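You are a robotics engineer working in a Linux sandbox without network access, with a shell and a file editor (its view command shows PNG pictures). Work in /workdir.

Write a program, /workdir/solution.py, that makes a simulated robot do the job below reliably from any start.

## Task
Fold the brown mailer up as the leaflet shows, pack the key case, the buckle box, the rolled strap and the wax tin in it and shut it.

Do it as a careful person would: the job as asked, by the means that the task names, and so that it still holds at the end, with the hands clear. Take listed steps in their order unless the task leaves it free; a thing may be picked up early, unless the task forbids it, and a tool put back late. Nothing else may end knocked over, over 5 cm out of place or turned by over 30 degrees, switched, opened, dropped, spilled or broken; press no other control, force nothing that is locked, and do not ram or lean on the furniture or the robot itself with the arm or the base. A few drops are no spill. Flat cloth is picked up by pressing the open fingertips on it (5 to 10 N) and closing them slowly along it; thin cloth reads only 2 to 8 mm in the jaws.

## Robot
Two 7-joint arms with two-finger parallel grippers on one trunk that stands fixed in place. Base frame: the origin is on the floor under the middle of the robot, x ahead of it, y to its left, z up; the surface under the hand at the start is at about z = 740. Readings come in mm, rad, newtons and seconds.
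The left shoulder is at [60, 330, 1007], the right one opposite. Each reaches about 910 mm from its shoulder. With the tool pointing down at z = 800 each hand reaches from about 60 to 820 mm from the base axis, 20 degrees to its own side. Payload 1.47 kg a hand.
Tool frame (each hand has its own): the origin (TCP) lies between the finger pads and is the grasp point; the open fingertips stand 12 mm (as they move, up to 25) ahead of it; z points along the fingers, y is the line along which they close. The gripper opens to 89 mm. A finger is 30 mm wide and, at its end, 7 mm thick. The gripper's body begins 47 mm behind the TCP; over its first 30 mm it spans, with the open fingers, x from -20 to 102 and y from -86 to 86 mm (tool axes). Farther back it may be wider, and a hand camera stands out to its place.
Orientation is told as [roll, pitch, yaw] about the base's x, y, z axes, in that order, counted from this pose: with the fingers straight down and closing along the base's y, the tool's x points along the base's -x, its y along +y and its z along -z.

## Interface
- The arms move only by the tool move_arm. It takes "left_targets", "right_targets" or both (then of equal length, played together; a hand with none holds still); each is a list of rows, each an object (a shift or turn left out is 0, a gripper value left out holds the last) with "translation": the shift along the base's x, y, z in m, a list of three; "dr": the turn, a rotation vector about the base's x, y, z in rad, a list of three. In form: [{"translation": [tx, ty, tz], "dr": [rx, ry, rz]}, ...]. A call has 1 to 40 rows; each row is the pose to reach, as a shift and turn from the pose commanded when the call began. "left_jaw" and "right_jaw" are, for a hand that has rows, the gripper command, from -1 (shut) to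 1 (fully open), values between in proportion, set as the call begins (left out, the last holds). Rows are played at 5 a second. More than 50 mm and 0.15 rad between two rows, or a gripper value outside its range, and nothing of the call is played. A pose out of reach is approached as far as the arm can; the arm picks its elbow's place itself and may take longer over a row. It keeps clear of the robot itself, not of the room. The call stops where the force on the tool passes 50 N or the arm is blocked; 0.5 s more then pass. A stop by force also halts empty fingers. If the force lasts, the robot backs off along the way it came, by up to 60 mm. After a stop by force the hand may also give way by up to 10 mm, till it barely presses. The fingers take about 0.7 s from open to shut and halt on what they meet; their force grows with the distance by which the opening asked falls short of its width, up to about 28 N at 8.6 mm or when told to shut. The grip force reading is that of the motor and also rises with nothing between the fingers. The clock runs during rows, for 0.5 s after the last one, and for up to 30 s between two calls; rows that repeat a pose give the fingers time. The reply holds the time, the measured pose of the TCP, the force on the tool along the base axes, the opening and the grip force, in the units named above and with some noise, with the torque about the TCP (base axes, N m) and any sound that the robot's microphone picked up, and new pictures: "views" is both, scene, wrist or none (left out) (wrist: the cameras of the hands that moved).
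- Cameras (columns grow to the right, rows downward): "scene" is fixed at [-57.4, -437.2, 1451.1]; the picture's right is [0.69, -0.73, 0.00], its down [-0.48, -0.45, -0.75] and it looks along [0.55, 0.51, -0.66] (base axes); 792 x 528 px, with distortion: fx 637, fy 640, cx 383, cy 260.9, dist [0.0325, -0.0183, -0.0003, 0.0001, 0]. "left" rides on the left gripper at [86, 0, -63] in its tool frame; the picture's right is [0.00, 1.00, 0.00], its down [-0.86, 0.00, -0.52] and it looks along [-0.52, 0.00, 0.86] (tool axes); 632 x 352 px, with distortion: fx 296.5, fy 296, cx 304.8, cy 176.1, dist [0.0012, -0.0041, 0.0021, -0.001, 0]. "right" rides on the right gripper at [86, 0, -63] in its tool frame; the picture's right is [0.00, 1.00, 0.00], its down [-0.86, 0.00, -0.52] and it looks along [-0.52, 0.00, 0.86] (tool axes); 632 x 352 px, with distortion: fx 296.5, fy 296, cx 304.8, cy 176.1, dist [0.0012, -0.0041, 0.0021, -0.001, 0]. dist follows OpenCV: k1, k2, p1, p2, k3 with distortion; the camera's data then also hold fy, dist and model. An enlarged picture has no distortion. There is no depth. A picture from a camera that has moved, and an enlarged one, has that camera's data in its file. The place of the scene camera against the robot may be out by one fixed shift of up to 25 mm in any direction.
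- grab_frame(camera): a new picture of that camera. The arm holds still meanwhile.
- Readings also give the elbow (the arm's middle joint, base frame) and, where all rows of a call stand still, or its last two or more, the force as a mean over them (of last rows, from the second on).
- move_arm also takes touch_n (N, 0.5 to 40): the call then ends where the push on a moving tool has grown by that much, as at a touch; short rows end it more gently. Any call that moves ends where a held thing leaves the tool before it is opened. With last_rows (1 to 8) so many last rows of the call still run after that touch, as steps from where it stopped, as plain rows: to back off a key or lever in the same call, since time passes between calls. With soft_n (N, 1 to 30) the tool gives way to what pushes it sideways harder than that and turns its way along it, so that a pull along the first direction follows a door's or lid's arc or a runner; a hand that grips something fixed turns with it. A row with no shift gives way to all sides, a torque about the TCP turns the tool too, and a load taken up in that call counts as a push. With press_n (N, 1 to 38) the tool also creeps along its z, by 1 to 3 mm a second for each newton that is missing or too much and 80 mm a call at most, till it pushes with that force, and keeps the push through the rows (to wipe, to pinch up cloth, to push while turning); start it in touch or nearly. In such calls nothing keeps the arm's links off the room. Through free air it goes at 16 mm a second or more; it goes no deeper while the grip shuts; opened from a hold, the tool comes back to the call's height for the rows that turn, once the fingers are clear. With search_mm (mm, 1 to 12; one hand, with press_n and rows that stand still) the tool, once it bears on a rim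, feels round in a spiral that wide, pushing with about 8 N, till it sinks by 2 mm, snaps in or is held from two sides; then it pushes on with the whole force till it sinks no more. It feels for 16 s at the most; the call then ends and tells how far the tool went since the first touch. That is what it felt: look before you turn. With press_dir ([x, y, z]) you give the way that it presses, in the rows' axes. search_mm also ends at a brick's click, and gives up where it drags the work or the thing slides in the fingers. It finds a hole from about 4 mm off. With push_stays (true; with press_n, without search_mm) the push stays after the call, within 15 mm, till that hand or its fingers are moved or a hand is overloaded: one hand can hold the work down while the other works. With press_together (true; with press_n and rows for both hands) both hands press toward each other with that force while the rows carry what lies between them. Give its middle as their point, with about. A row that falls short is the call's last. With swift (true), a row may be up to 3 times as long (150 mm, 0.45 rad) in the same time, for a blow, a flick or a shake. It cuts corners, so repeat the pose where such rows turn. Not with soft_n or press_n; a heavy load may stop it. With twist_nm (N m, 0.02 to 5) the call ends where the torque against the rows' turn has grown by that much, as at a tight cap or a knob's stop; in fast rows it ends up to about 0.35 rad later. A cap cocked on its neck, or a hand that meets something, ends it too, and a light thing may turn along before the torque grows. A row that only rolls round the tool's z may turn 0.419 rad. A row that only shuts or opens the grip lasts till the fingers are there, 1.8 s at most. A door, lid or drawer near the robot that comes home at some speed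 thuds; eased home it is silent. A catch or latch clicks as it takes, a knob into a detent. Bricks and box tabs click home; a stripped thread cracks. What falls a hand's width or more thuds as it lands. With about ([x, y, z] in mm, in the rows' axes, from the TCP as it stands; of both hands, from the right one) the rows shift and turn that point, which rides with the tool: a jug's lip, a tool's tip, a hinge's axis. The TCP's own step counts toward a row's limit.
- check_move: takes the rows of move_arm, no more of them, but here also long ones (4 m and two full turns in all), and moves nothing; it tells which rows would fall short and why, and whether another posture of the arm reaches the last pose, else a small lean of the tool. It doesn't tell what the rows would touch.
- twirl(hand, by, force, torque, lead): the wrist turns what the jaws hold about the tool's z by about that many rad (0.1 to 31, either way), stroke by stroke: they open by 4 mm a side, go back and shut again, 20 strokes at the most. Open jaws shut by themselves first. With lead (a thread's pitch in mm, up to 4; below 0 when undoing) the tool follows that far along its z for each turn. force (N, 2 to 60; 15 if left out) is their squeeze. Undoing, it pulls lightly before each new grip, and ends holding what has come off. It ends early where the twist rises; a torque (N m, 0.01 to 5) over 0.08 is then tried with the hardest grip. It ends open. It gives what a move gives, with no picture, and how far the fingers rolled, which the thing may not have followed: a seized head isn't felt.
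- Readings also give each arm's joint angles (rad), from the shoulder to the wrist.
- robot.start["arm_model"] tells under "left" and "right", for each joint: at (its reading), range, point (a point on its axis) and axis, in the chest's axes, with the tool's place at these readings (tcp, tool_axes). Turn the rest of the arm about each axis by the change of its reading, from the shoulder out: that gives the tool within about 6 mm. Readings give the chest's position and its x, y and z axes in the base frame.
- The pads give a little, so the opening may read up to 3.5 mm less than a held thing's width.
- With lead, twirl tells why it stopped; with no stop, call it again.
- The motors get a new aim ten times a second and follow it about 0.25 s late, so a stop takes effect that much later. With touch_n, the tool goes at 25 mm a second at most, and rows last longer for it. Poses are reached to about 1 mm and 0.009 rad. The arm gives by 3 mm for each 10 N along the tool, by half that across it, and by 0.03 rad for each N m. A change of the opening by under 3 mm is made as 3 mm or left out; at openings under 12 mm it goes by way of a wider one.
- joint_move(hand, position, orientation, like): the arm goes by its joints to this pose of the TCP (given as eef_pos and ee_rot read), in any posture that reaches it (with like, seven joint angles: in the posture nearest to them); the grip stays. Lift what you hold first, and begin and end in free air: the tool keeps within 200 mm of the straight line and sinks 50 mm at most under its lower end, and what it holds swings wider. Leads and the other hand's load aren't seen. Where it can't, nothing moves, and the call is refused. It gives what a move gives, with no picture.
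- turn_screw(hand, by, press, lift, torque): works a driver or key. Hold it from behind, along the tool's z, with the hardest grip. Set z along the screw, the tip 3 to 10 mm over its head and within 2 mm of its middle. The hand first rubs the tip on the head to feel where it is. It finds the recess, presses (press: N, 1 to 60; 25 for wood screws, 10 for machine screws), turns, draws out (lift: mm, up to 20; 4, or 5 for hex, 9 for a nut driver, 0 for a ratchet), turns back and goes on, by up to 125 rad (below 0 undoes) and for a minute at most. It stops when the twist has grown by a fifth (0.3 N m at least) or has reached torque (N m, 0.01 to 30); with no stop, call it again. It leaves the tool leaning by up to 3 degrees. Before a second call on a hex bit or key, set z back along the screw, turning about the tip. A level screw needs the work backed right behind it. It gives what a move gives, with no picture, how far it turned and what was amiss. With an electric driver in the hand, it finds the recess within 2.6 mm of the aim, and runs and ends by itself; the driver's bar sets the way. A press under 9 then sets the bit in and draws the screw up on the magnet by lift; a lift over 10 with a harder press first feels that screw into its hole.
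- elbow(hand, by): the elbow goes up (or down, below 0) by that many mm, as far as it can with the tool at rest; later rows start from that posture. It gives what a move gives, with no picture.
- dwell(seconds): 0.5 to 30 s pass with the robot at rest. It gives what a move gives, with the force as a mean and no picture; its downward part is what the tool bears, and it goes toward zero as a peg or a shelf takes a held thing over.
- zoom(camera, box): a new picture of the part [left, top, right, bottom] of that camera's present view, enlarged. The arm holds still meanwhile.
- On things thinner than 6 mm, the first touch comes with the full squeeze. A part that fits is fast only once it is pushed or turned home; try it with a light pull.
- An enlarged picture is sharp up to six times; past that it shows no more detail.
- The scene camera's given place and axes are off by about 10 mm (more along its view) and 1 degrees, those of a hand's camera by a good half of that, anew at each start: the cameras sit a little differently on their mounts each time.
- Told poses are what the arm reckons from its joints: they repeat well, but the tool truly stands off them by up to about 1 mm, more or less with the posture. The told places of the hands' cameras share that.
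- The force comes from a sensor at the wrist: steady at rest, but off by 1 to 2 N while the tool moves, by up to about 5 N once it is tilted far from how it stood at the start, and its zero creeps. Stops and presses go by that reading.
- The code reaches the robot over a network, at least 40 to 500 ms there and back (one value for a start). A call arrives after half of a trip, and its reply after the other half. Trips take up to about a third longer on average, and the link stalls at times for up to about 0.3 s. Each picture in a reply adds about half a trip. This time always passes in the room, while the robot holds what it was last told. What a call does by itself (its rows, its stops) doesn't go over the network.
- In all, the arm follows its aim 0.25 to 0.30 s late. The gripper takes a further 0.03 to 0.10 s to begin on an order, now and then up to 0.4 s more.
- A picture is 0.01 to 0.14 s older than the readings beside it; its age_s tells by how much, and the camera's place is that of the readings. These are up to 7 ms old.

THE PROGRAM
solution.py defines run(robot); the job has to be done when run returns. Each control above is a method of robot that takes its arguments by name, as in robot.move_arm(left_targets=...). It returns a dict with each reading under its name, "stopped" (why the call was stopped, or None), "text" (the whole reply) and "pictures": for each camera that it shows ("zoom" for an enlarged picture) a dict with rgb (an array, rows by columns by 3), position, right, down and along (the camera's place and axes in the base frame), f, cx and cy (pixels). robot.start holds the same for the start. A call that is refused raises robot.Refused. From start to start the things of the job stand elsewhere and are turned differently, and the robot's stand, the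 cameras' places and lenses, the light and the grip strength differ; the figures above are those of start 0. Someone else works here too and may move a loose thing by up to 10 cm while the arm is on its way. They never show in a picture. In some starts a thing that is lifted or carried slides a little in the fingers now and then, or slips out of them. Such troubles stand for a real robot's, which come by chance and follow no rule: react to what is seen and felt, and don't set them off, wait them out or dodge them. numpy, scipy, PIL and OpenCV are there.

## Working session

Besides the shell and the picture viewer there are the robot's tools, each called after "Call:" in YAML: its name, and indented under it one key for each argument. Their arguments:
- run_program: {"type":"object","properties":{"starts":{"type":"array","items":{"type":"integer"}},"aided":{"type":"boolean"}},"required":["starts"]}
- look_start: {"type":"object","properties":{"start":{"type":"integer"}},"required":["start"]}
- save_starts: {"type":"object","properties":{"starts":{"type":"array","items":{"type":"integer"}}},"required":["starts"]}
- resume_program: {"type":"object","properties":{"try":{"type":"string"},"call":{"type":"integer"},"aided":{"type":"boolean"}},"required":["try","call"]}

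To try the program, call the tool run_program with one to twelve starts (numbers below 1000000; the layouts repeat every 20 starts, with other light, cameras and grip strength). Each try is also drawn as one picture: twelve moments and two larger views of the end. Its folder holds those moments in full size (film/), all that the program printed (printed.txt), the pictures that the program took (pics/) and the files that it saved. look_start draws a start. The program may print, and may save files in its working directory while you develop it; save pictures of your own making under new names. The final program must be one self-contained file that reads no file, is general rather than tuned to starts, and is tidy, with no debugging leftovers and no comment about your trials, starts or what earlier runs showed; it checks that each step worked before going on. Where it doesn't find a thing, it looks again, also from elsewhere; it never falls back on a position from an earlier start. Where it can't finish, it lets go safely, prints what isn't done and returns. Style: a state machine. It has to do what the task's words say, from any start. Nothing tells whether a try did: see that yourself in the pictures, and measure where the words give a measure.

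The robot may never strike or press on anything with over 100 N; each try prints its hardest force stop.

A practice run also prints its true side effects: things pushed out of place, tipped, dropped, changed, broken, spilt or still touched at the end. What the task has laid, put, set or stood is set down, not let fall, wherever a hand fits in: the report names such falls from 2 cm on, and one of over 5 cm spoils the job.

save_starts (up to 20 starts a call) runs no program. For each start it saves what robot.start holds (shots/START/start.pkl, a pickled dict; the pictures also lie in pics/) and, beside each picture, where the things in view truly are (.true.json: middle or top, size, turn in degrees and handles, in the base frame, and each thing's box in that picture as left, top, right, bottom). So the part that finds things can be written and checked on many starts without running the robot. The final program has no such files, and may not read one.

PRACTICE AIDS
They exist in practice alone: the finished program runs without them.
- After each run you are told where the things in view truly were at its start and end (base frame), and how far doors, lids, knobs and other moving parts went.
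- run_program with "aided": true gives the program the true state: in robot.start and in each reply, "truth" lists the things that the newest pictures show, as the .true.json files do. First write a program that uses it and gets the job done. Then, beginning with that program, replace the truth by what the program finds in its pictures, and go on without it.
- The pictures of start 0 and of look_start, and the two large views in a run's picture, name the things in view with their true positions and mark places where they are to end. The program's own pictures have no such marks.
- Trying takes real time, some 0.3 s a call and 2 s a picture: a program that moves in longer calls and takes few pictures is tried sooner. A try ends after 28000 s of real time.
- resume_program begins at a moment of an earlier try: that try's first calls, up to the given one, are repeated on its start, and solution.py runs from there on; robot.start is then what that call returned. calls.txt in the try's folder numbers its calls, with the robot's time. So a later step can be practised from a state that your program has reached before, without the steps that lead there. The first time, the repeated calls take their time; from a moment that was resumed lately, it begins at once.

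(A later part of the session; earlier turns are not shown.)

```bash
cd /workdir; ls; ls dev src runs | head -120; cat src/a_geom.py
```

```text
dev
fake
pics
runs
shots
solution.py
src
start0
dev:
aim.py
aimnow.py
c1.py
comp.py
dbg.py
fake.py
gv.py
jl.py
lib0.py
mk.sh
ortho.py
over.py
t1.py
t2.py
t3.py
t4.py
t5.py
t6.py
t7.py
t8.py
t9.py
tip.py
view.py

runs:
002_start2
003_start4
004_start2
005_start2
006_start2
007_start2
008_start2
009_start2
010_start2
011_start2
012_start2
013_start2
014_start2
015_start2
016_start2
017_start2
018_start2
019_start2
020_start2
021_start2
022_start11
023_start11
024_start11
025_start11
026_start11
027_start11
028_start11
029_start11
030_start11
031_start11
032_start11
033_start11
034_start11
035_start11
036_start11
037_start11
038_start11
039_start11
040_start11
041_start11
042_start11
043_start11
044_start11
045_start11
046_start11

src:
a_geom.py
b_arms.py
import re

import cv2
import numpy as np
from scipy.spatial.transform import Rotation

# ---------------------------------------------------------------- geometry
# Lengths are in mm and angles in degrees unless a name says otherwise.

X, Y, Z = np.eye(3)
LEFT, RIGHT = 1, -1
HAND = {LEFT: "left", RIGHT: "right"}
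TOOL_DOWN = np.diag([-1.0, 1.0, -1.0])


def vec(*values):
    return np.array(values, float)


def unit(v):
    return np.asarray(v, float) / np.linalg.norm(v)


def cos(degrees):
    return np.cos(np.radians(degrees))


def sin(degrees):
    return np.sin(np.radians(degrees))


def turn(axis, degrees):
    return Rotation.from_rotvec(unit(axis) * np.radians(degrees)).as_matrix()


def lean(towards, degrees):
    """The vertical, leaned over towards a level direction."""
    return Z * cos(degrees) + unit(towards) * sin(degrees)


def sweep(first, last, step):
    """Evenly spaced values after `first`, up to and including `last`."""
    return np.linspace(first, last, max(1, int(np.ceil(abs(last - first) / step))) + 1)[1:]


class Pose:
    """A rigid transform."""

    def __init__(self, p=(0, 0, 0), R=np.eye(3)):
        self.p, self.R = np.array(p, float), R

    def __matmul__(self, other):
        return Pose(self.p + self.R @ other.p, self.R @ other.R)

    def __call__(self, points):
        return np.asarray(points, float) @ self.R.T + self.p

    def __add__(self, shift):
        return Pose(self.p + shift, self.R)

    def __sub__(self, shift):
        return Pose(self.p - shift, self.R)

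    def inverse(self):
        return Pose(-self.R.T @ self.p, self.R.T)

    def towards(self, other, part):
        R = Rotation.from_rotvec(part * Rotation.from_matrix(other.R @ self.R.T).as_rotvec()).as_matrix()
        return Pose(self.p + part * (other.p - self.p), R @ self.R)

    @property
    def yaw(self):
        return np.degrees(np.arctan2(self.R[1, 0], self.R[0, 0]))


def level_pose(x, y, z, yaw):
    return Pose((x, y, z), turn(Z, yaw))


def tip_reach(opening):
    """How far the fingertips stand ahead of the TCP."""
    return np.interp(opening, [0, 20, 30, 45, 60, 70, 80, 89], [24.6, 25.4, 25.1, 23.7, 21.2, 18.9, 15.8, 12.2])


def fingers(point, back, camera, opening=0, finger=None):
    """The tool pose with the fingertips at `point`, the wrist towards `back` and the camera towards `camera`.

    `point` is midway between the tips or, where `finger` gives a direction, the inner edge of the tip on that side.
    """
    z = -unit(back)
    x = unit(camera - (camera @ z) * z)
    y = np.cross(z, x)
    across = 0 if finger is None else np.sign(finger @ y) * opening / 2
    return Pose(point - y * across - z * tip_reach(opening), np.column_stack([x, y, z]))


# ---------------------------------------------------------------- the mailer
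# Its frame lies on the table under the middle of its floor, X towards the lid and Y to the left.

CARD = 3.0


def both_sides(half):
    return half + [(x, -y) for x, y in reversed(half)]


def blank_panels():
    """name: (parent, outward direction, distance of the crease from the middle, outline in the flat blank)"""
    panels = {
        "floor": (None, None, 0, both_sides([(-64, 103), (64, 103)])),
        "front": ("floor", -X, 64, both_sides([(-64, 99.7), (-126, 99.7), (-126, 10.5), (-119, 7.8), (-115.5, 1)])),
        "back": ("floor", X, 64, both_sides([(64, 99.7), (127, 99.7)])),
        "lid": ("back", X, 127, both_sides([(127, 92), (252, 92)])),
        "tuck": ("lid", X, 252, both_sides([(252, 87), (286, 87), (294.5, 85.3), (301.5, 80.5), (306.3, 73.5),
                                            (308, 65)])),
    }
    ear = [(66.5, 100), (66.5, 156), (70, 159.5), (108.5, 159.5), (122, 134), (124, 100)]
    wing = [(128.5, 92), (131, 100), (135.5, 109), (143, 118), (153, 127), (166, 135.5), (182, 145.5),
            (225, 145.5), (244, 92)]
    for side, name in HAND.items():
        def flap(parent, crease, outline, way=1):
            return parent, side * Y, crease, [(x * way, y * side) for x, y in outline]
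        panels[name + " front ear"] = flap("front", 100, ear, -1)
        panels[name + " back ear"] = flap("back", 100, ear)
        panels[name + " wing"] = flap("lid", 92, wing)
        panels[name + " outer"] = flap("floor", 103, [(-65, 103), (-65, 166), (65, 166), (65, 103)])
        panels[name + " top"] = flap(name + " outer", 166, [(-61.5, 166), (-61.5, 173), (61.5, 173), (61.5, 166)])
        panels[name + " inner"] = flap(name + " top", 173, [(-61.5, 173), (-58.5, 233.3), (58.5, 233.3), (61.5, 173)])
    return panels


PANELS = blank_panels()


def folded(name, angles):
    """Where a panel's points go, from their place in the flat blank, with the creases at these angles."""
    parent, outward, crease, _ = PANELS[name]
    if parent is None:
        return Pose()
    R = turn(np.cross(outward, Z), angles.get(name, 0.0))
    pivot = outward * crease + Z * CARD / 2
    return folded(parent, angles) @ Pose(pivot - R @ pivot, R)
```

```bash
cd /workdir; cat src/b_arms.py; cat dev/dbg.py; cat dev/mk.sh
```

```text
# ---------------------------------------------------------------- the arms


class Trouble(Exception):
    """A step did not work."""


class ArmModel:
    """One arm's kinematics, used to ask for a posture with the elbow upright."""

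    def __init__(self, start, side):
        model = start["arm_model"][HAND[side]]
        chest = Pose(start["chest position"], np.array(start["chest axes"], float).T)
        self.at, self.range = np.array(model["at"]), np.array(model["range"])
        self.points, self.axes = chest(model["point"]), np.array(model["axis"]) @ chest.R.T
        self.axes /= np.linalg.norm(self.axes, axis=1)[:, None]
        self.tool = chest @ Pose(model["tcp"], Rotation.from_matrix(np.array(model["tool_axes"]).T).as_matrix())

    def forward(self, joints):
        """The tool's pose and its Jacobian (lengths in units of 300 mm)."""
        moved, points, axes = Pose(), [], []
        turns = Rotation.from_rotvec(self.axes * (joints - self.at)[:, None]).as_matrix()
        for point, axis, R in zip(self.points, self.axes, turns):
            points.append(moved(point))
            axes.append(moved.R @ axis)
            moved = moved @ Pose(point - R @ point, R)
        tool = moved @ self.tool
        return tool, np.hstack([np.cross(axes, tool.p - np.array(points)) / 300, axes]).T

    @staticmethod
    def strain(joints):
        """How far each joint is from where it leaves the arm most freedom."""
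        return joints * vec(0, 0, 0.7, 0, 0.3, 0, 0) + 2 * np.eye(7)[6] * (joints[6] - np.clip(joints[6], -2.2, 2.2))

    def solve(self, goal, joints, relax=0):
        """The joints that reach `goal`, after `relax` steps of easing the posture, and by how much they miss it."""
        for count in range(relax + 8):
            tool, J = self.forward(joints)
            error = np.append((goal.p - tool.p) / 300, Rotation.from_matrix(goal.R @ tool.R.T).as_rotvec())
            inverse = J.T @ np.linalg.inv(J @ J.T + 1e-4 * np.eye(6))
            change = inverse @ error - (count < relax) * 0.6 * (np.eye(7) - inverse @ J) @ self.strain(joints)
            joints = np.clip(joints + change * min(1, 0.4 / (np.abs(change).max() + 1e-9)),
                             self.range[:, 0] + 0.05, self.range[:, 1] - 0.05)
        return joints, 300 * np.linalg.norm(error)

    def posture(self, pose, then):
        """Joints for `pose` from which a straight move to `then` ends in an easy posture."""
        found = [self.solve(then, vec(0.6, 0.1, 0, 1.6, 0, 1.3, roll), 50) for roll in (-2.5, 0, 2.5)]
        joints = min(found, key=lambda f: f[1] + np.abs(self.strain(f[0])).sum())[0]
        for part in sweep(0, 1, 0.125):
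            joints = self.solve(then.towards(pose, part), joints)[0]
        return joints


class Arms:
    """Moves the hands through poses given in the base frame."""

    ROWS = 40
    MOST_LAG = 24  # an arm that yields much more than this counts as blocked
    JOINT_GIVE = vec(0.9, 0.85, 1.45, 1.3, 0.5, 1.5, 4) / 1000  # rad per N m

    def __init__(self, robot):
        self.robot = robot
        self.last = robot.start
        self.aim = {side: self.pose(side) for side in HAND}
        self.model = {side: ArmModel(robot.start, side) for side in HAND}

    def read(self, side, name):
        return self.last[f"{HAND[side]}_{name}"]

    def pose(self, side):
        return Pose(self.read(side, "eef_pos"), Rotation.from_euler("xyz", self.read(side, "ee_rot")).as_matrix()
                    @ TOOL_DOWN)

    def force(self, side):
        return np.array(self.last.get(f"{HAND[side]}_mean force", self.read(side, "force")), float)

    def opening(self, side):
        return self.read(side, "gripper_width")

    def settle(self, side):
        """Takes the measured pose for the commanded one; right where the hand bears no load."""
        self.aim[side] = self.pose(side)

    def bearing(self, side, pose, force):
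        """The pose to command so that the yielding arm stands at `pose` with its fingertips exerting `force`."""
        along = pose.R[:, 2]
        J = self.model[side].forward(np.array(self.read(side, "joint angles")))[1] * vec(*[0.3] * 3, 1, 1, 1)[:, None]
        give = J @ (self.JOINT_GIVE * (J.T @ np.append(force, np.cross(0.024 * along, force))))
        shift = 1000 * give[:3] + 0.14 * force + 0.16 * along * (along @ force)
        return Pose(pose.p + shift, Rotation.from_rotvec(give[3:]).as_matrix() @ pose.R)

    def press(self, side, pose, force):
        """Sets the fingertips down at `pose` from just above it and makes them exert `force`."""
        self.move({side: [pose + Z * 12, pose + Z * 3]}, hold=1)
        force = force * min(1, self.MOST_LAG / (np.linalg.norm(self.bearing(side, pose, force).p - pose.p) + 1e-9))
        free = self.force(side)
        self.move({side: self.bearing(side, pose, 0.8 * force)}, step=5, hold=1)
        self.move({side: self.bearing(side, self.aim[side], force + self.force(side) - free)}, step=5, hold=1)

    def dwell(self, seconds):
        self.last = self.robot.dwell(seconds=seconds)

    def swing_to(self, side, pose, then):
        """Goes to a pose in free air by the joints, in a posture fit for working at `then`."""
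        self.last = self.robot.joint_move(
            hand=HAND[side], position=pose.p.tolist(), like=self.model[side].posture(pose, then).tolist(),
            orientation=Rotation.from_matrix(pose.R @ TOOL_DOWN).as_euler("xyz").tolist())
        self.settle(side)

    def move(self, ways, jaws=None, step=40.0, hold=0, carrying=False, **options):
        """Plays `ways` (side: a pose, or a list of poses) with rows of at most `step` mm and `hold` rows at rest."""
        ways = {side: way if isinstance(way, list) else [way] for side, way in ways.items()}
        rows = {side: [] for side in ways}
        at = {side: self.aim[side] for side in ways}
        legs = max(map(len, ways.values()))
        for leg in range(legs):
            goal = {side: way[min(leg, len(way) - 1)] for side, way in ways.items()}
            need = [max(np.linalg.norm(goal[side].p - at[side].p) / step,
                        Rotation.from_matrix(goal[side].R @ at[side].R.T).magnitude() / 0.14) for side in ways]
            count = max(1, int(np.ceil(max(need) - 1e-6)))
            pause = count > 1 and step > 20 and leg + 1 < legs  # lets the lagging arm reach a corner
            for side in ways:
                rows[side] += [at[side].towards(goal[side], (row + 1) / count) for row in range(count)]
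                rows[side] += [goal[side]] * pause
            at = goal
        for side in ways:
            rows[side] += [at[side]] * hold
        first, count = 0, len(rows[side])
        while first < count:
            aims = dict(self.aim)
            self.play({side: way[first:first + self.ROWS] for side, way in rows.items()}, jaws or {}, options)
            stopped = self.last["stopped"]
            if stopped and "held thing left" in stopped and not carrying:
                # Card that brushed both fingers was taken for a load: take up the rows and the pushes again.
                first += int(re.search(r"row (\d+)", stopped).group(1)) - 1
                for side in HAND:
                    way = rows.get(side, [aims[side]] * count)
                    rows[side] = [self.aim[side].towards(way[first], part / 4) for part in (1, 2, 3)] + way[first:]
                first, count = 0, len(rows[side])
            elif stopped:
                break
            else:
                first += self.ROWS

    def play(self, rows, jaws, options):
        call = dict(options)
        for side, way in rows.items():
            start = self.aim[side]
            call[HAND[side] + "_targets"] = [
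                {"translation": ((pose.p - start.p) / 1000).tolist(),
                 "dr": Rotation.from_matrix(pose.R @ start.R.T).as_rotvec().tolist()} for pose in way]
            if side in jaws:
                call[HAND[side] + "_jaw"] = float(np.clip(jaws[side] / 44.5 - 1, -1, 1))
        self.last = self.robot.move_arm(**call)
        for side, way in rows.items():
            self.aim[side] = way[-1]
            short = f"{HAND[side]} hand out of reach" in self.last["text"]
            if short and np.linalg.norm(self.pose(side).p - way[-1].p) > 2:
                self.settle(side)
        if self.last["stopped"]:
            for side in HAND:
                self.settle(side)


# ---- development aids
import pickle
from PIL import Image
np.set_printoptions(precision=1, suppress=True, linewidth=200)
TN={'front wall':'front','back wall':'back','lid':'lid'}
def tname(n):
    n=n.replace('brown mailer ','')
    if n in TN: return TN[n]
    if 'tuck' in n: return 'tuck'
    return n.replace(' lid wing',' wing').replace(' outer wall',' outer').replace(' wall top',' top').replace(' inner wall',' inner')
class Spy:
    """wraps the robot, logs every call"""
    def __init__(s,robot):
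        s.r=robot; s.start=robot.start; s.Refused=robot.Refused; s.log=[]; s.ang={}; s.box=None; s.things={}; s.n=0; s.tag=''; s.quiet=False; s.short=0; s.cmd={}; s.want={}; s.line=(0,)
        s.note(robot.start,'start')
    def note(s,r,what):
        for t in r.get('truth',[]):
            if t['name']=='brown mailer': s.box=t
            elif 'now' in t: s.ang[tname(t['name'])]=t['now']
            else: s.things[t['name']]=t
        if 'left_eef_pos' not in r: return
        e={k:v for k,v in r.items() if k not in('pictures','truth','arm_model')}; e.update(cmd={h:(c.p,c.R) for h,c in s.cmd.items() if c is not None},ang=dict(s.ang),box=s.box,things=dict(s.things),n=s.n,tag=s.tag,what=what)
        s.log.append(e); pickle.dump(s.log,open('log.pkl','wb'))
        M=turn(Z,s.box['yaw']+90) if s.box else np.eye(3)
        f=lambda h:' '.join('%.0f'%v for v in np.array(r.get(h+'_mean force',r[h+'_force']))@M)
        prev=s.log[-2]['ang'] if len(s.log)>1 else {}
        ch=' '.join(f"{''.join(w[0] for w in k.split()).upper() if ' ' in k else k}={v:.0f}" for k,v in s.ang.items() if abs(v-prev.get(k,0))>1.5)
        bx=f"({s.box['centre'][0]:.0f},{s.box['centre'][1]:.0f},{s.box['centre'][2]-741.5:.0f}) {s.box['yaw']+90:.0f}/{s.box['tilt']}" if s.box else ''
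        ex=[l for l in r['text'].split('\n') if any(k in l for k in('out of reach','sound','heard','click','thud'))]
        if any('out of reach' in e for e in ex): s.short+=1
        line=(ch,bx,[np.round(np.array(r[h+'_force'])/3).tolist() for h in('left','right')]); same=line[1:]==s.line[1:] and not ch; s.line=line
        if (not s.quiet and not same) or ex or r.get('stopped'):
            print(f"{s.n} t{r['t']:.0f} {s.tag} L[{f('left')}]w{r['left_gripper_width']:.0f} R[{f('right')}]w{r['right_gripper_width']:.0f} {bx} {ch}",*(['STOP',r['stopped'][:110]] if r.get('stopped') else []),*[e.replace('out of reach, approached as far as the arm can','SHORT')[:150] for e in ex])
    def expect(s,**k):
        s.want=dict(s.want,**{n.replace('_',' '):v for n,v in k.items()})
    def angle(s,name):
        return s.want.get(name,0) if (getattr(s.r,'fake',0) is True) else s.ang[name]
    def frame(s,guess=None):
        if guess is not None and (getattr(s.r,'fake',0) is True):
            s.box=dict(s.box,centre=[*guess.p[:2],741.5],yaw=guess.yaw-90); s.r.r['truth']=[s.box]; return guess
        return level_pose(s.box['centre'][0],s.box['centre'][1],740,s.box['yaw']+90)
    def __getattr__(s,name):
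        f=getattr(s.r,name)
        def g(**k):
            if s.short>=2: raise RuntimeError('short twice')
            if (getattr(s.r,'fake',0) is True): s.r.want=s.want; s.r.tag=s.tag
            r=f(**k); s.n+=1
            for h in('left','right'):
                if name=='move_arm' and h+'_targets' in k and s.cmd.get(h) is not None:
                    w=k[h+'_targets'][-1]; s.cmd[h]=None if 'press_n' in k or 'soft_n' in k else Pose(s.cmd[h].p+1000*np.array(w['translation']),Rotation.from_rotvec(w['dr']).as_matrix()@s.cmd[h].R)
                if h+'_eef_pos' in r and (r.get('stopped') or (np.linalg.norm(r[h+'_force'])<1.0 and (s.cmd.get(h) is None or name=='joint_move'))): s.cmd[h]=Pose(r[h+'_eef_pos'],Rotation.from_euler('xyz',r[h+'_ee_rot']).as_matrix()@TOOL_DOWN)
            if name in('zoom','grab_frame'):
                q=s.quiet; s.quiet=True; s.note(r,name); s.quiet=q
                for c,p in r['pictures'].items():
                    pickle.dump(dict(p,box=s.box,ang=dict(s.ang),things=dict(s.things)),open(f'p{s.n:03d}_{c}.pkl','wb'))
            elif name!='check_move': s.note(r,name)
            return r
        return g
#!/bin/bash
cd /workdir; cat src/a_geom.py src/b_arms.py dev/dbg.py "$@" > solution.py
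```

```bash
cd /workdir; cat dev/c1.py; cat dev/t8.py; cat dev/t9.py
```

```text
def lowest(P):
    r=tip_reach(0); return min(P([(a*u,b*v,r-w) for a in(1,-1) for b in(1,-1) for u,v,w in((15.5,7,0),(8.5,13,8))])[:,2])
def holder(x,y,towards,tilt,camera):
    """closed fingers standing on the card"""
    P=fingers(vec(x,y,0),lean(towards,tilt),camera)
    return P+Z*(CARD-lowest(P))
def ready(A,F,goals,jaws):
    '''up and out to each hand's own side, round by the joints, and in to above the goal'''
    def post(s,R): return Pose(F(vec(-30,s*270,170)),R)
    A.move({s:[Pose(np.append(A.aim[s].p[:2],max(A.aim[s].p[2],F.p[2]+130)),A.aim[s].R),post(s,A.aim[s].R)] for s in goals},jaws={s:jaws[s] for s in goals})
    for s,g in goals.items(): A.swing_to(s,post(s,(F@g).R),F@g)
    A.move({s:[F@Pose(np.append(g.p[:2],max(g.p[2],130)),g.R),F@g] for s,g in goals.items()})
def pry(robot,A,side,pose,inward,along,grip,resist,last,ease=1.0):
    """friction lift: pose(a), inward(a) = direction of the grip force, along(a) = way the edge goes"""
    start=pose(0); off=-inward(0)*8; fake=getattr(robot.r,'fake',0) is True
    A.move({side:[start+off+Z*10,start+off+Z*2]},step=8,hold=3); free=A.force(side)
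    extra=0
    def want(a): return grip*np.interp(a,[18,40],[1,ease])
    def push(a,down=0): return A.bearing(side,pose(a),(want(a)+extra)*inward(a)+resist*min(a/15,1)*along(a)-Z*down)
    def felt(a): return want(a) if fake else (free-A.force(side))@inward(a)
    A.move({side:[start+off*.7-Z*1.5,push(0,2.5),push(0,0.5)]},step=4,hold=3)
    for _ in range(4):
        miss=grip-felt(0); print('miss %.1f'%miss,free-A.force(side))
        if abs(miss)<0.1*grip: break
        extra+=np.clip(1.3*miss,-4,5)
        A.move({side:push(0,0.5)},step=4,hold=3)
    at=0
    for stop in (3,7,13,22,33,last):
        A.move({side:[push(a) for a in sweep(at,stop,1 if stop<10 else 2)]},hold=3); at=stop
        print(' a',at,'grip %.1f lift %.1f extra %.1f'%(felt(at),(free-A.force(side))@along(at),extra))
        if felt(at)<1.2: raise Trouble('no lift')
        extra+=np.clip(want(at)-felt(at),-2,3)
W=60
def back_pad(a,r=171.5,drop=0,back=6):
    yaw=np.degrees(np.arctan(0.355*max(cos(a),0))); n=turn(Z,yaw)@X
    p=vec(64+r*cos(a)+1.5*sin(a),116,1.5+r*sin(a)-1.5*cos(a))
    up=turn(X,-np.interp(a,[20,70],[0,15]))@lean(n,back)
    return fingers(p-up*drop,up,turn(Z,yaw)@Y,W,n)
def back_wall(robot,A,F):
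    robot.tag='BW'
    hold=holder(-35,0,vec(-1,-0.3,0),25,vec(0.3,1,0))
    ready(A,F,{LEFT:back_pad(0,180)+Z*10,RIGHT:hold+Z*14},{LEFT:W,RIGHT:0})
    A.press(RIGHT,F@hold,F.R@vec(2,0,-28))
    pry(robot,A,LEFT,lambda a:F@back_pad(a,171),lambda a:-F.R@vec(cos(a),0.3,sin(a)),lambda a:F.R@vec(-sin(a),0,cos(a)),8.5,1.5,52,0.8)
    robot.expect(back=43,lid=12)
    A.dwell(3)
    robot.expect(back=16,lid=2)
    A.move({LEFT:[F@back_pad(a,np.interp(a,[14,26,44],[180,171,168])) for a in sweep(52,14,4)]+[F@back_pad(10,176,22,15)]},hold=2)
    def over(a): return F@back_pad(a,170,np.interp(a,[20,100],[22,16]),np.interp(a,[40,90,150],[15,6,14]))
    robot.expect(back=100,lid=10)
    A.move({LEFT:[over(b) for b in sweep(10,106,3)]},hold=10)
    robot.expect(back=50,lid=2)
    A.move({LEFT:[over(b) for b in sweep(106,38,6)]})
    side=holder(-15,-198,-Y,15,X)
    A.move({RIGHT:[F@hold+Z*5,F@hold+Z*20,F@(hold+vec(-20,-198,20)),F@side+Z*20]},step=30)
    A.press(RIGHT,F@side,-Z*28)
    robot.expect(back=133,lid=8)
    A.move({LEFT:[over(b) for b in sweep(38,138,3.2)]},hold=1)
    A.dwell(5)
    robot.expect(back=76,lid=2)
    A.move({LEFT:[over(b) for b in sweep(138,60,6)]},hold=1)
    A.move({LEFT:over(60)+F.R@vec(0,130,30),RIGHT:[F@side+Z*5,F@side+Z*60]})
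def front_pad(a,r=62,drop=0,back=7):
    u=vec(-cos(a),0,sin(a)); p=vec(-64,62,1.5)+u*r-1.5*vec(sin(a),0,cos(a))
    up=turn(X,np.interp(a,[30,90],[0,10]))@lean(-X,back)
    return fingers(p-(up if a<90+back else u)*drop,up,-Y,W,-X)
def front_wall(robot,A,F):
    robot.tag='FW'
    line=holder(8,84,Y,33,Y); hold=holder(24,150,Y,25,Y)
    ready(A,F,{LEFT:line+Z*14,RIGHT:front_pad(0,70)+Z*10},{LEFT:0,RIGHT:W})
    A.press(LEFT,F@line,F.R@vec(-6,0,-30))
    pry(robot,A,RIGHT,lambda a:F@front_pad(a),lambda a:F.R@vec(cos(a),0,-sin(a)),lambda a:F.R@vec(sin(a),0,cos(a)),13,4,48,0.85)
    robot.expect(front=46)
    A.dwell(3)
    robot.expect(front=20)
    A.move({RIGHT:[F@front_pad(a,np.interp(a,[20,34,48],[70,61,59])) for a in sweep(48,20,4)]+[F@front_pad(16,68,13,20)]},hold=2)
    A.move({LEFT:[F@line+Z*5,F@line+Z*14,F@hold+Z*14]},step=25)
    A.press(LEFT,F@hold,F.R@vec(-2,0,-30))
    def over(a,load=1): return A.bearing(RIGHT,F@front_pad(a,62,np.interp(a,[20,100],[13,10]),20),load*F.R@vec(np.interp(a,[0,90,125,150],[0,4,2,0]),0,np.interp(a,[0,90,125,140,152],[4.5,0,-4,-8,-14])))
    robot.expect(front=105)
    A.move({RIGHT:[over(b) for b in sweep(16,105,3)]},hold=5)
    robot.expect(front=52)
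    def tip(a,load=1):
        R=front_pad(90,back=20).R; T=folded('front',{'front':a})
        P=fingers(T(vec(-64-53,62,0))-support(R,T.R[:,2]),-R[:,2],-Y)
        return A.bearing(RIGHT,F@P,load*np.interp(a,[45,90,135,152],[0,4,7,14])*F.R@unit(T.R[:,2]-Z*np.interp(a,[90,140],[0,0.6])))
    A.move({RIGHT:[over(b,0.3) for b in sweep(105,50,8)]+[over(50,0)+F.R@vec(-25,0,45)]})
    A.move({RIGHT:[tip(38)+Z*50,tip(38)+Z*45,tip(38)]},jaws={RIGHT:0},step=15)
    robot.expect(front=152,left_front_ear=-40,right_front_ear=-40)
    A.move({RIGHT:[tip(b) for b in [*sweep(38,128,4),*sweep(128,152,1.5)]]},hold=1)
    A.dwell(8)
    robot.expect(front=88,left_front_ear=-18,right_front_ear=-18)
    A.move({RIGHT:[tip(b,0.3) for b in sweep(152,70,5)]},hold=1)
    A.move({RIGHT:tip(70,0)+Z*70,LEFT:[F@hold+Z*15,F@(hold+vec(-20,90,60))]})
def shift(robot,A,F,G):
    robot.tag='shift'
    grip=fingers(vec(-64-28*cos(88),30,1.5+28*sin(88)),lean(-X,2),-Y)
    up=-grip.R[:,2]
    A.move({RIGHT:[F@(grip+up*70),F@(grip+up*45),F@grip]},jaws={RIGHT:40},step=20)
    A.move({RIGHT:F@grip},jaws={RIGHT:0},hold=3)
    A.move({RIGHT:G@grip},step=10,hold=1)
    A.move({RIGHT:G@grip},jaws={RIGHT:30},hold=2)
    A.move({RIGHT:G@(grip+up*70)})

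def drag(robot,A,F,G):
    robot.tag='drag'
    way=1 if F.yaw>G.yaw else -1
    def foot(s,gap,z): return fingers(vec(s*way*(65+15.5+gap),s*(159.5+7+gap),z),Z,X)
    for s in HAND: A.swing_to(s,F@foot(s,8,200),F.towards(G,.5)@foot(s,8,0))
    A.move({s:F@foot(s,8,15) for s in HAND},jaws={LEFT:0,RIGHT:0})
    A.move({s:[F@foot(s,8,-1.5),F@foot(s,0.5,-1.5)] for s in HAND},step=5,hold=1)
    A.move({s:[F.towards(G,f)@foot(s,0.5,-1.5) for f in sweep(0,1,0.1)] for s in HAND},step=15,hold=1)
    A.move({s:[G@foot(s,6,2),G@foot(s,6,60)] for s in HAND},step=20)
def floor_hold(s): return holder(-3,s*50,s*Y,20,s*Y)
def support(R,n,opening=0):
    """how far a closed pair of fingertips reaches along n beyond their middle"""
    return R[:,:2]@(vec(15.5,8)*np.tanh(3*n@R[:,:2]))
def ears(robot,A,F,s):
    robot.tag='ears'
    def tip(way,g,r=42,gap=0):
        wall='back' if way>0 else 'front'; name=f'{HAND[s]} {wall} ear'
        T=folded(name,{wall:76 if way>0 else 87,name:g})
        out=turn(Z,s*max(way,0)*np.interp(g,[-20,40,130],[-20,0,32]))@(s*Y)
        P=fingers(T(vec(way*(64+(12 if way>0 else 18)),s*(100+r),-gap)),lean(out,33),out)
        P=P-support(P.R,T.R[:,2])*vec(1,1,0)
        return P+Z*max(0,7-lowest(P))
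    for way,name,g0 in((-1,'front',-38),(1,'back',-22)):
        k=f'{HAND[s]}_{name}_ear'; start=tip(way,g0,47,4)
        if way==-1:
            ready(A,F,{s:start+s*Y*60,-s:floor_hold(-s)+Z*14},{LEFT:0,RIGHT:0})
            A.press(-s,F@floor_hold(-s),-Z*25)
        else:
            A.move({s:F@(start+s*Y*75+Z*10)},hold=1)
        A.move({s:F@start},step=20)
        robot.expect(**{k:140})
        A.move({s:[F@tip(way,g,np.interp(g,[0,40],[47,42])) for g in sweep(g0,143,5)]},hold=2)
        A.dwell(4)
        robot.expect(**{k:80})
        A.move({s:[F@tip(way,g) for g in sweep(143,55,10)]+[F@(tip(way,55)+s*Y*85)]},hold=1)

def side_hand(s,u,z,tilt,w,finger,pitch=17): return fingers(vec(-30,s*u,z),turn(X,-s*tilt)@lean(-X,pitch),X,w,finger)
def side_roll(s,f,w,tilt,outer=86,r=46):
    n=HAND[s]; out=s*Y; name=n+' inner'; half=(f+90-outer)/2
    T=folded(name,{n+' outer':outer,n+' top':half,name:half})
    R=side_hand(s,0,0,tilt,w,-out).R; normal=T.R[:,2]; away=R[:,1]*np.sign(R[:,1]@-out)
    reach=15.5*abs(R[:,0]@normal)+max(0,7*away@normal)
    p=T(vec(0,s*(173+r),-reach))
    return side_hand(s,s*p[1],p[2],tilt,w,-out)
def side_pry(robot,A,F,s):
    robot.tag='pry'; n=HAND[s]; out=s*Y
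    def ex(o,t=0,i=0): robot.expect(**{n+'_outer':o,n+'_top':t,n+'_inner':i})
    def rim(a): return F@fingers(vec(-60-15.5,s*(103+102*cos(a)),102*sin(a)),Z,X)
    near=holder(-3,s*55,-out,10,-out)
    ready(A,F,{s:F.inverse()@rim(0)+vec(-8,0,12),-s:near+Z*14},{LEFT:0,RIGHT:0})
    A.press(-s,F@near,F.R@vec(-3,0,-32))
    pry(robot,A,s,rim,lambda a:F.R@X,lambda a:F.R@vec(0,-s*sin(a),cos(a)),5.8,1.7,42,0.9)
    ex(40); A.dwell(3); ex(16)
    A.move({s:[A.bearing(s,rim(a),F.R@X*np.interp(a,[18,30],[0,5])) for a in sweep(42,18,4)]+[rim(18)-F.R@X*10]})
    A.move({s:[rim(18)+F.R@vec(-10,s*60,0),F@side_lift(s,11,150)],-s:[F@near+Z*30,F@floor_hold(-s)+Z*30]},step=25)
def side_lift(s,a,r=113): return side_hand(s,103+r*cos(a)+9*sin(a)+4,1.5+r*sin(a)-9*cos(a),35,0,-s*Y,np.interp(a,[20,70],[0,17]))
def side_up(robot,A,F,s):
    robot.tag='up'; n=HAND[s]; out=s*Y
    def ex(o,t=0,i=0): robot.expect(**{n+'_outer':o,n+'_top':t,n+'_inner':i})
    A.press(-s,F@floor_hold(-s),-Z*25)
    ex(84); robot.expect(**{n+'_front_ear':85,n+'_back_ear':85})
    A.move({s:[F@side_lift(s,11)]+[F@side_lift(s,a,np.interp(a,[40,75],[113,118])) for a in sweep(11,78,4)]+[F@side_roll(s,0,0,35)]},step=15,hold=1)
    A.move({s:F@side_roll(s,0,60,35)},jaws={s:60},hold=1)
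    ex(86,44,44)
    A.move({s:[F@side_roll(s,f,60,np.interp(f,[0,85],[35,30])) for f in sweep(0,85,5)]},hold=2)
def side_down(robot,A,F,s,first):
    robot.tag='down'; n=HAND[s]; out=s*Y
    def ex(o,t=0,i=0): robot.expect(**{n+'_outer':o,n+'_top':t,n+'_inner':i})
    if first:
        def pull(wall,a,gap=0):
            name=f'{HAND[-s]} {wall} ear'; way=1 if wall=='back' else -1
            return F@(fingers(folded(name,{wall:a,name:84})(vec(way*(64+53.5+gap),-s*142.5,1.5)),lean(-X,18),-out)+Z*(4 if way<0 else 2.5))
        A.move({-s:[F@floor_hold(-s)+Z*5,F@floor_hold(-s)+Z*85]},step=25)
        for wall,a0,most in(('front',84,3),('back',70,6)):
            A.move({-s:[pull(wall,a0,25),pull(wall,a0,3)]},step=25,hold=1)
            robot.expect(**{wall:88})
            A.move({-s:[A.bearing(-s,pull(wall,a),-Z*np.interp(a,[a0,a0+4],[0,most])) for a in sweep(a0,87.5,1.5)]},hold=3)
            if wall=='front': A.move({-s:[pull(wall,88,3),pull(wall,88,30)]},step=15)
    def show(): print('   ',[robot.ang.get(k) for k in('front','back',n+' outer',n+' top',n+' inner')],A.opening(s),A.read(s,'finger_force'))
    for f,w,tilt in ((108,53,20),(125,46,12),(140,40,6),(150,34,0)):
        ex(84,(f+6)/2,(f+6)/2)
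        A.move({s:F@side_roll(s,f,w,tilt,85,46)},jaws={s:w},step=4,hold=3)
    show(); ex(90,90,90); robot.expect(**{n+'_front_ear':90,n+'_back_ear':90})
    A.move({s:F@side_hand(s,93,25,0,0,None)},jaws={s:26},step=2,hold=3); show()
    for u,z in ((96,26),(98,28),(99.5,30),(99.5,32)):
        A.move({s:F@side_hand(s,u,z,0,0,None)},jaws={s:0},step=1,hold=6); show()
        if A.opening(s)<11: break
    A.move({s:F@side_hand(s,99.5,23,0,0,None)},step=2,hold=8); show()
    side_seat(robot,A,F,s)
def side_seat(robot,A,F,s):
    n=HAND[s]
    def show(): print('   ',[robot.ang.get(k) for k in('front','back',n+' outer',n+' top',n+' inner')],A.opening(s),A.read(s,'finger_force'))
    grip=F@side_hand(s,99.5,26,0,0,None)
    A.move({s:grip},jaws={s:30},hold=2); show()
    top=F@side_hand(s,98,68+4.5,0,0,None)
    A.move({s:top+Z*16},step=15,hold=1); show()
    A.move({s:top+Z*14},jaws={s:0},hold=1)
    A.press(s,top,-Z*22); show()
    A.dwell(2); show()
    A.move({s:[top+Z*5,top+Z*60]},step=20); show()
    A.move({-s:[A.pose(-s)+Z*8,A.pose(-s)+Z*90]},step=20); show()
def run(robot):
    robot=Spy(robot); A=Arms(robot); take_aim(robot,A)
    side_seat(robot,A,robot.frame(),LEFT)
    side_pry(robot,A,robot.frame(),RIGHT)
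    side_up(robot,A,robot.frame(),RIGHT)
    side_down(robot,A,robot.frame(),RIGHT,False)
def run(robot):
    robot=Spy(robot); A=Arms(robot); take_aim(robot,A); F=robot.frame(); s=LEFT
    def show(): print('   ',[robot.ang.get(k) for k in('front','back','left outer','left top','left inner')],A.opening(s),A.read(s,'finger_force'),(F.inverse()@A.pose(s))(vec(0,0,25)))
    hold=holder(-3,-s*20,-s*Y,22,-s*Y)
    A.move({-s:[A.aim[-s]+Z*8,A.aim[-s]+Z*45,F@hold+Z*80,F@hold+Z*14]},step=20); show()
    A.press(-s,F@hold,-Z*28); show()
    for f,w,tilt in ((140,38,6),(150,32,0)):
        A.move({s:F@side_roll(s,f,w,tilt,88,46)},jaws={s:w},step=4,hold=3); show()
    for w,u,z in ((27,92,25),(20,94.5,26),(14,96,27),(0,98,28),(0,99.5,32),(0,99.5,36)):
        A.move({s:F@side_hand(s,u,z,0,0,None)},jaws={s:w},step=2,hold=6); show()
    A.dwell(3); show()
    A.move({s:F@side_hand(s,99.5,26,0,0,None)},step=2,hold=2); show()
    A.move({s:A.aim[s]},jaws={s:16},hold=4); show()
    A.move({s:A.aim[s]},jaws={s:36},hold=4); show()
```

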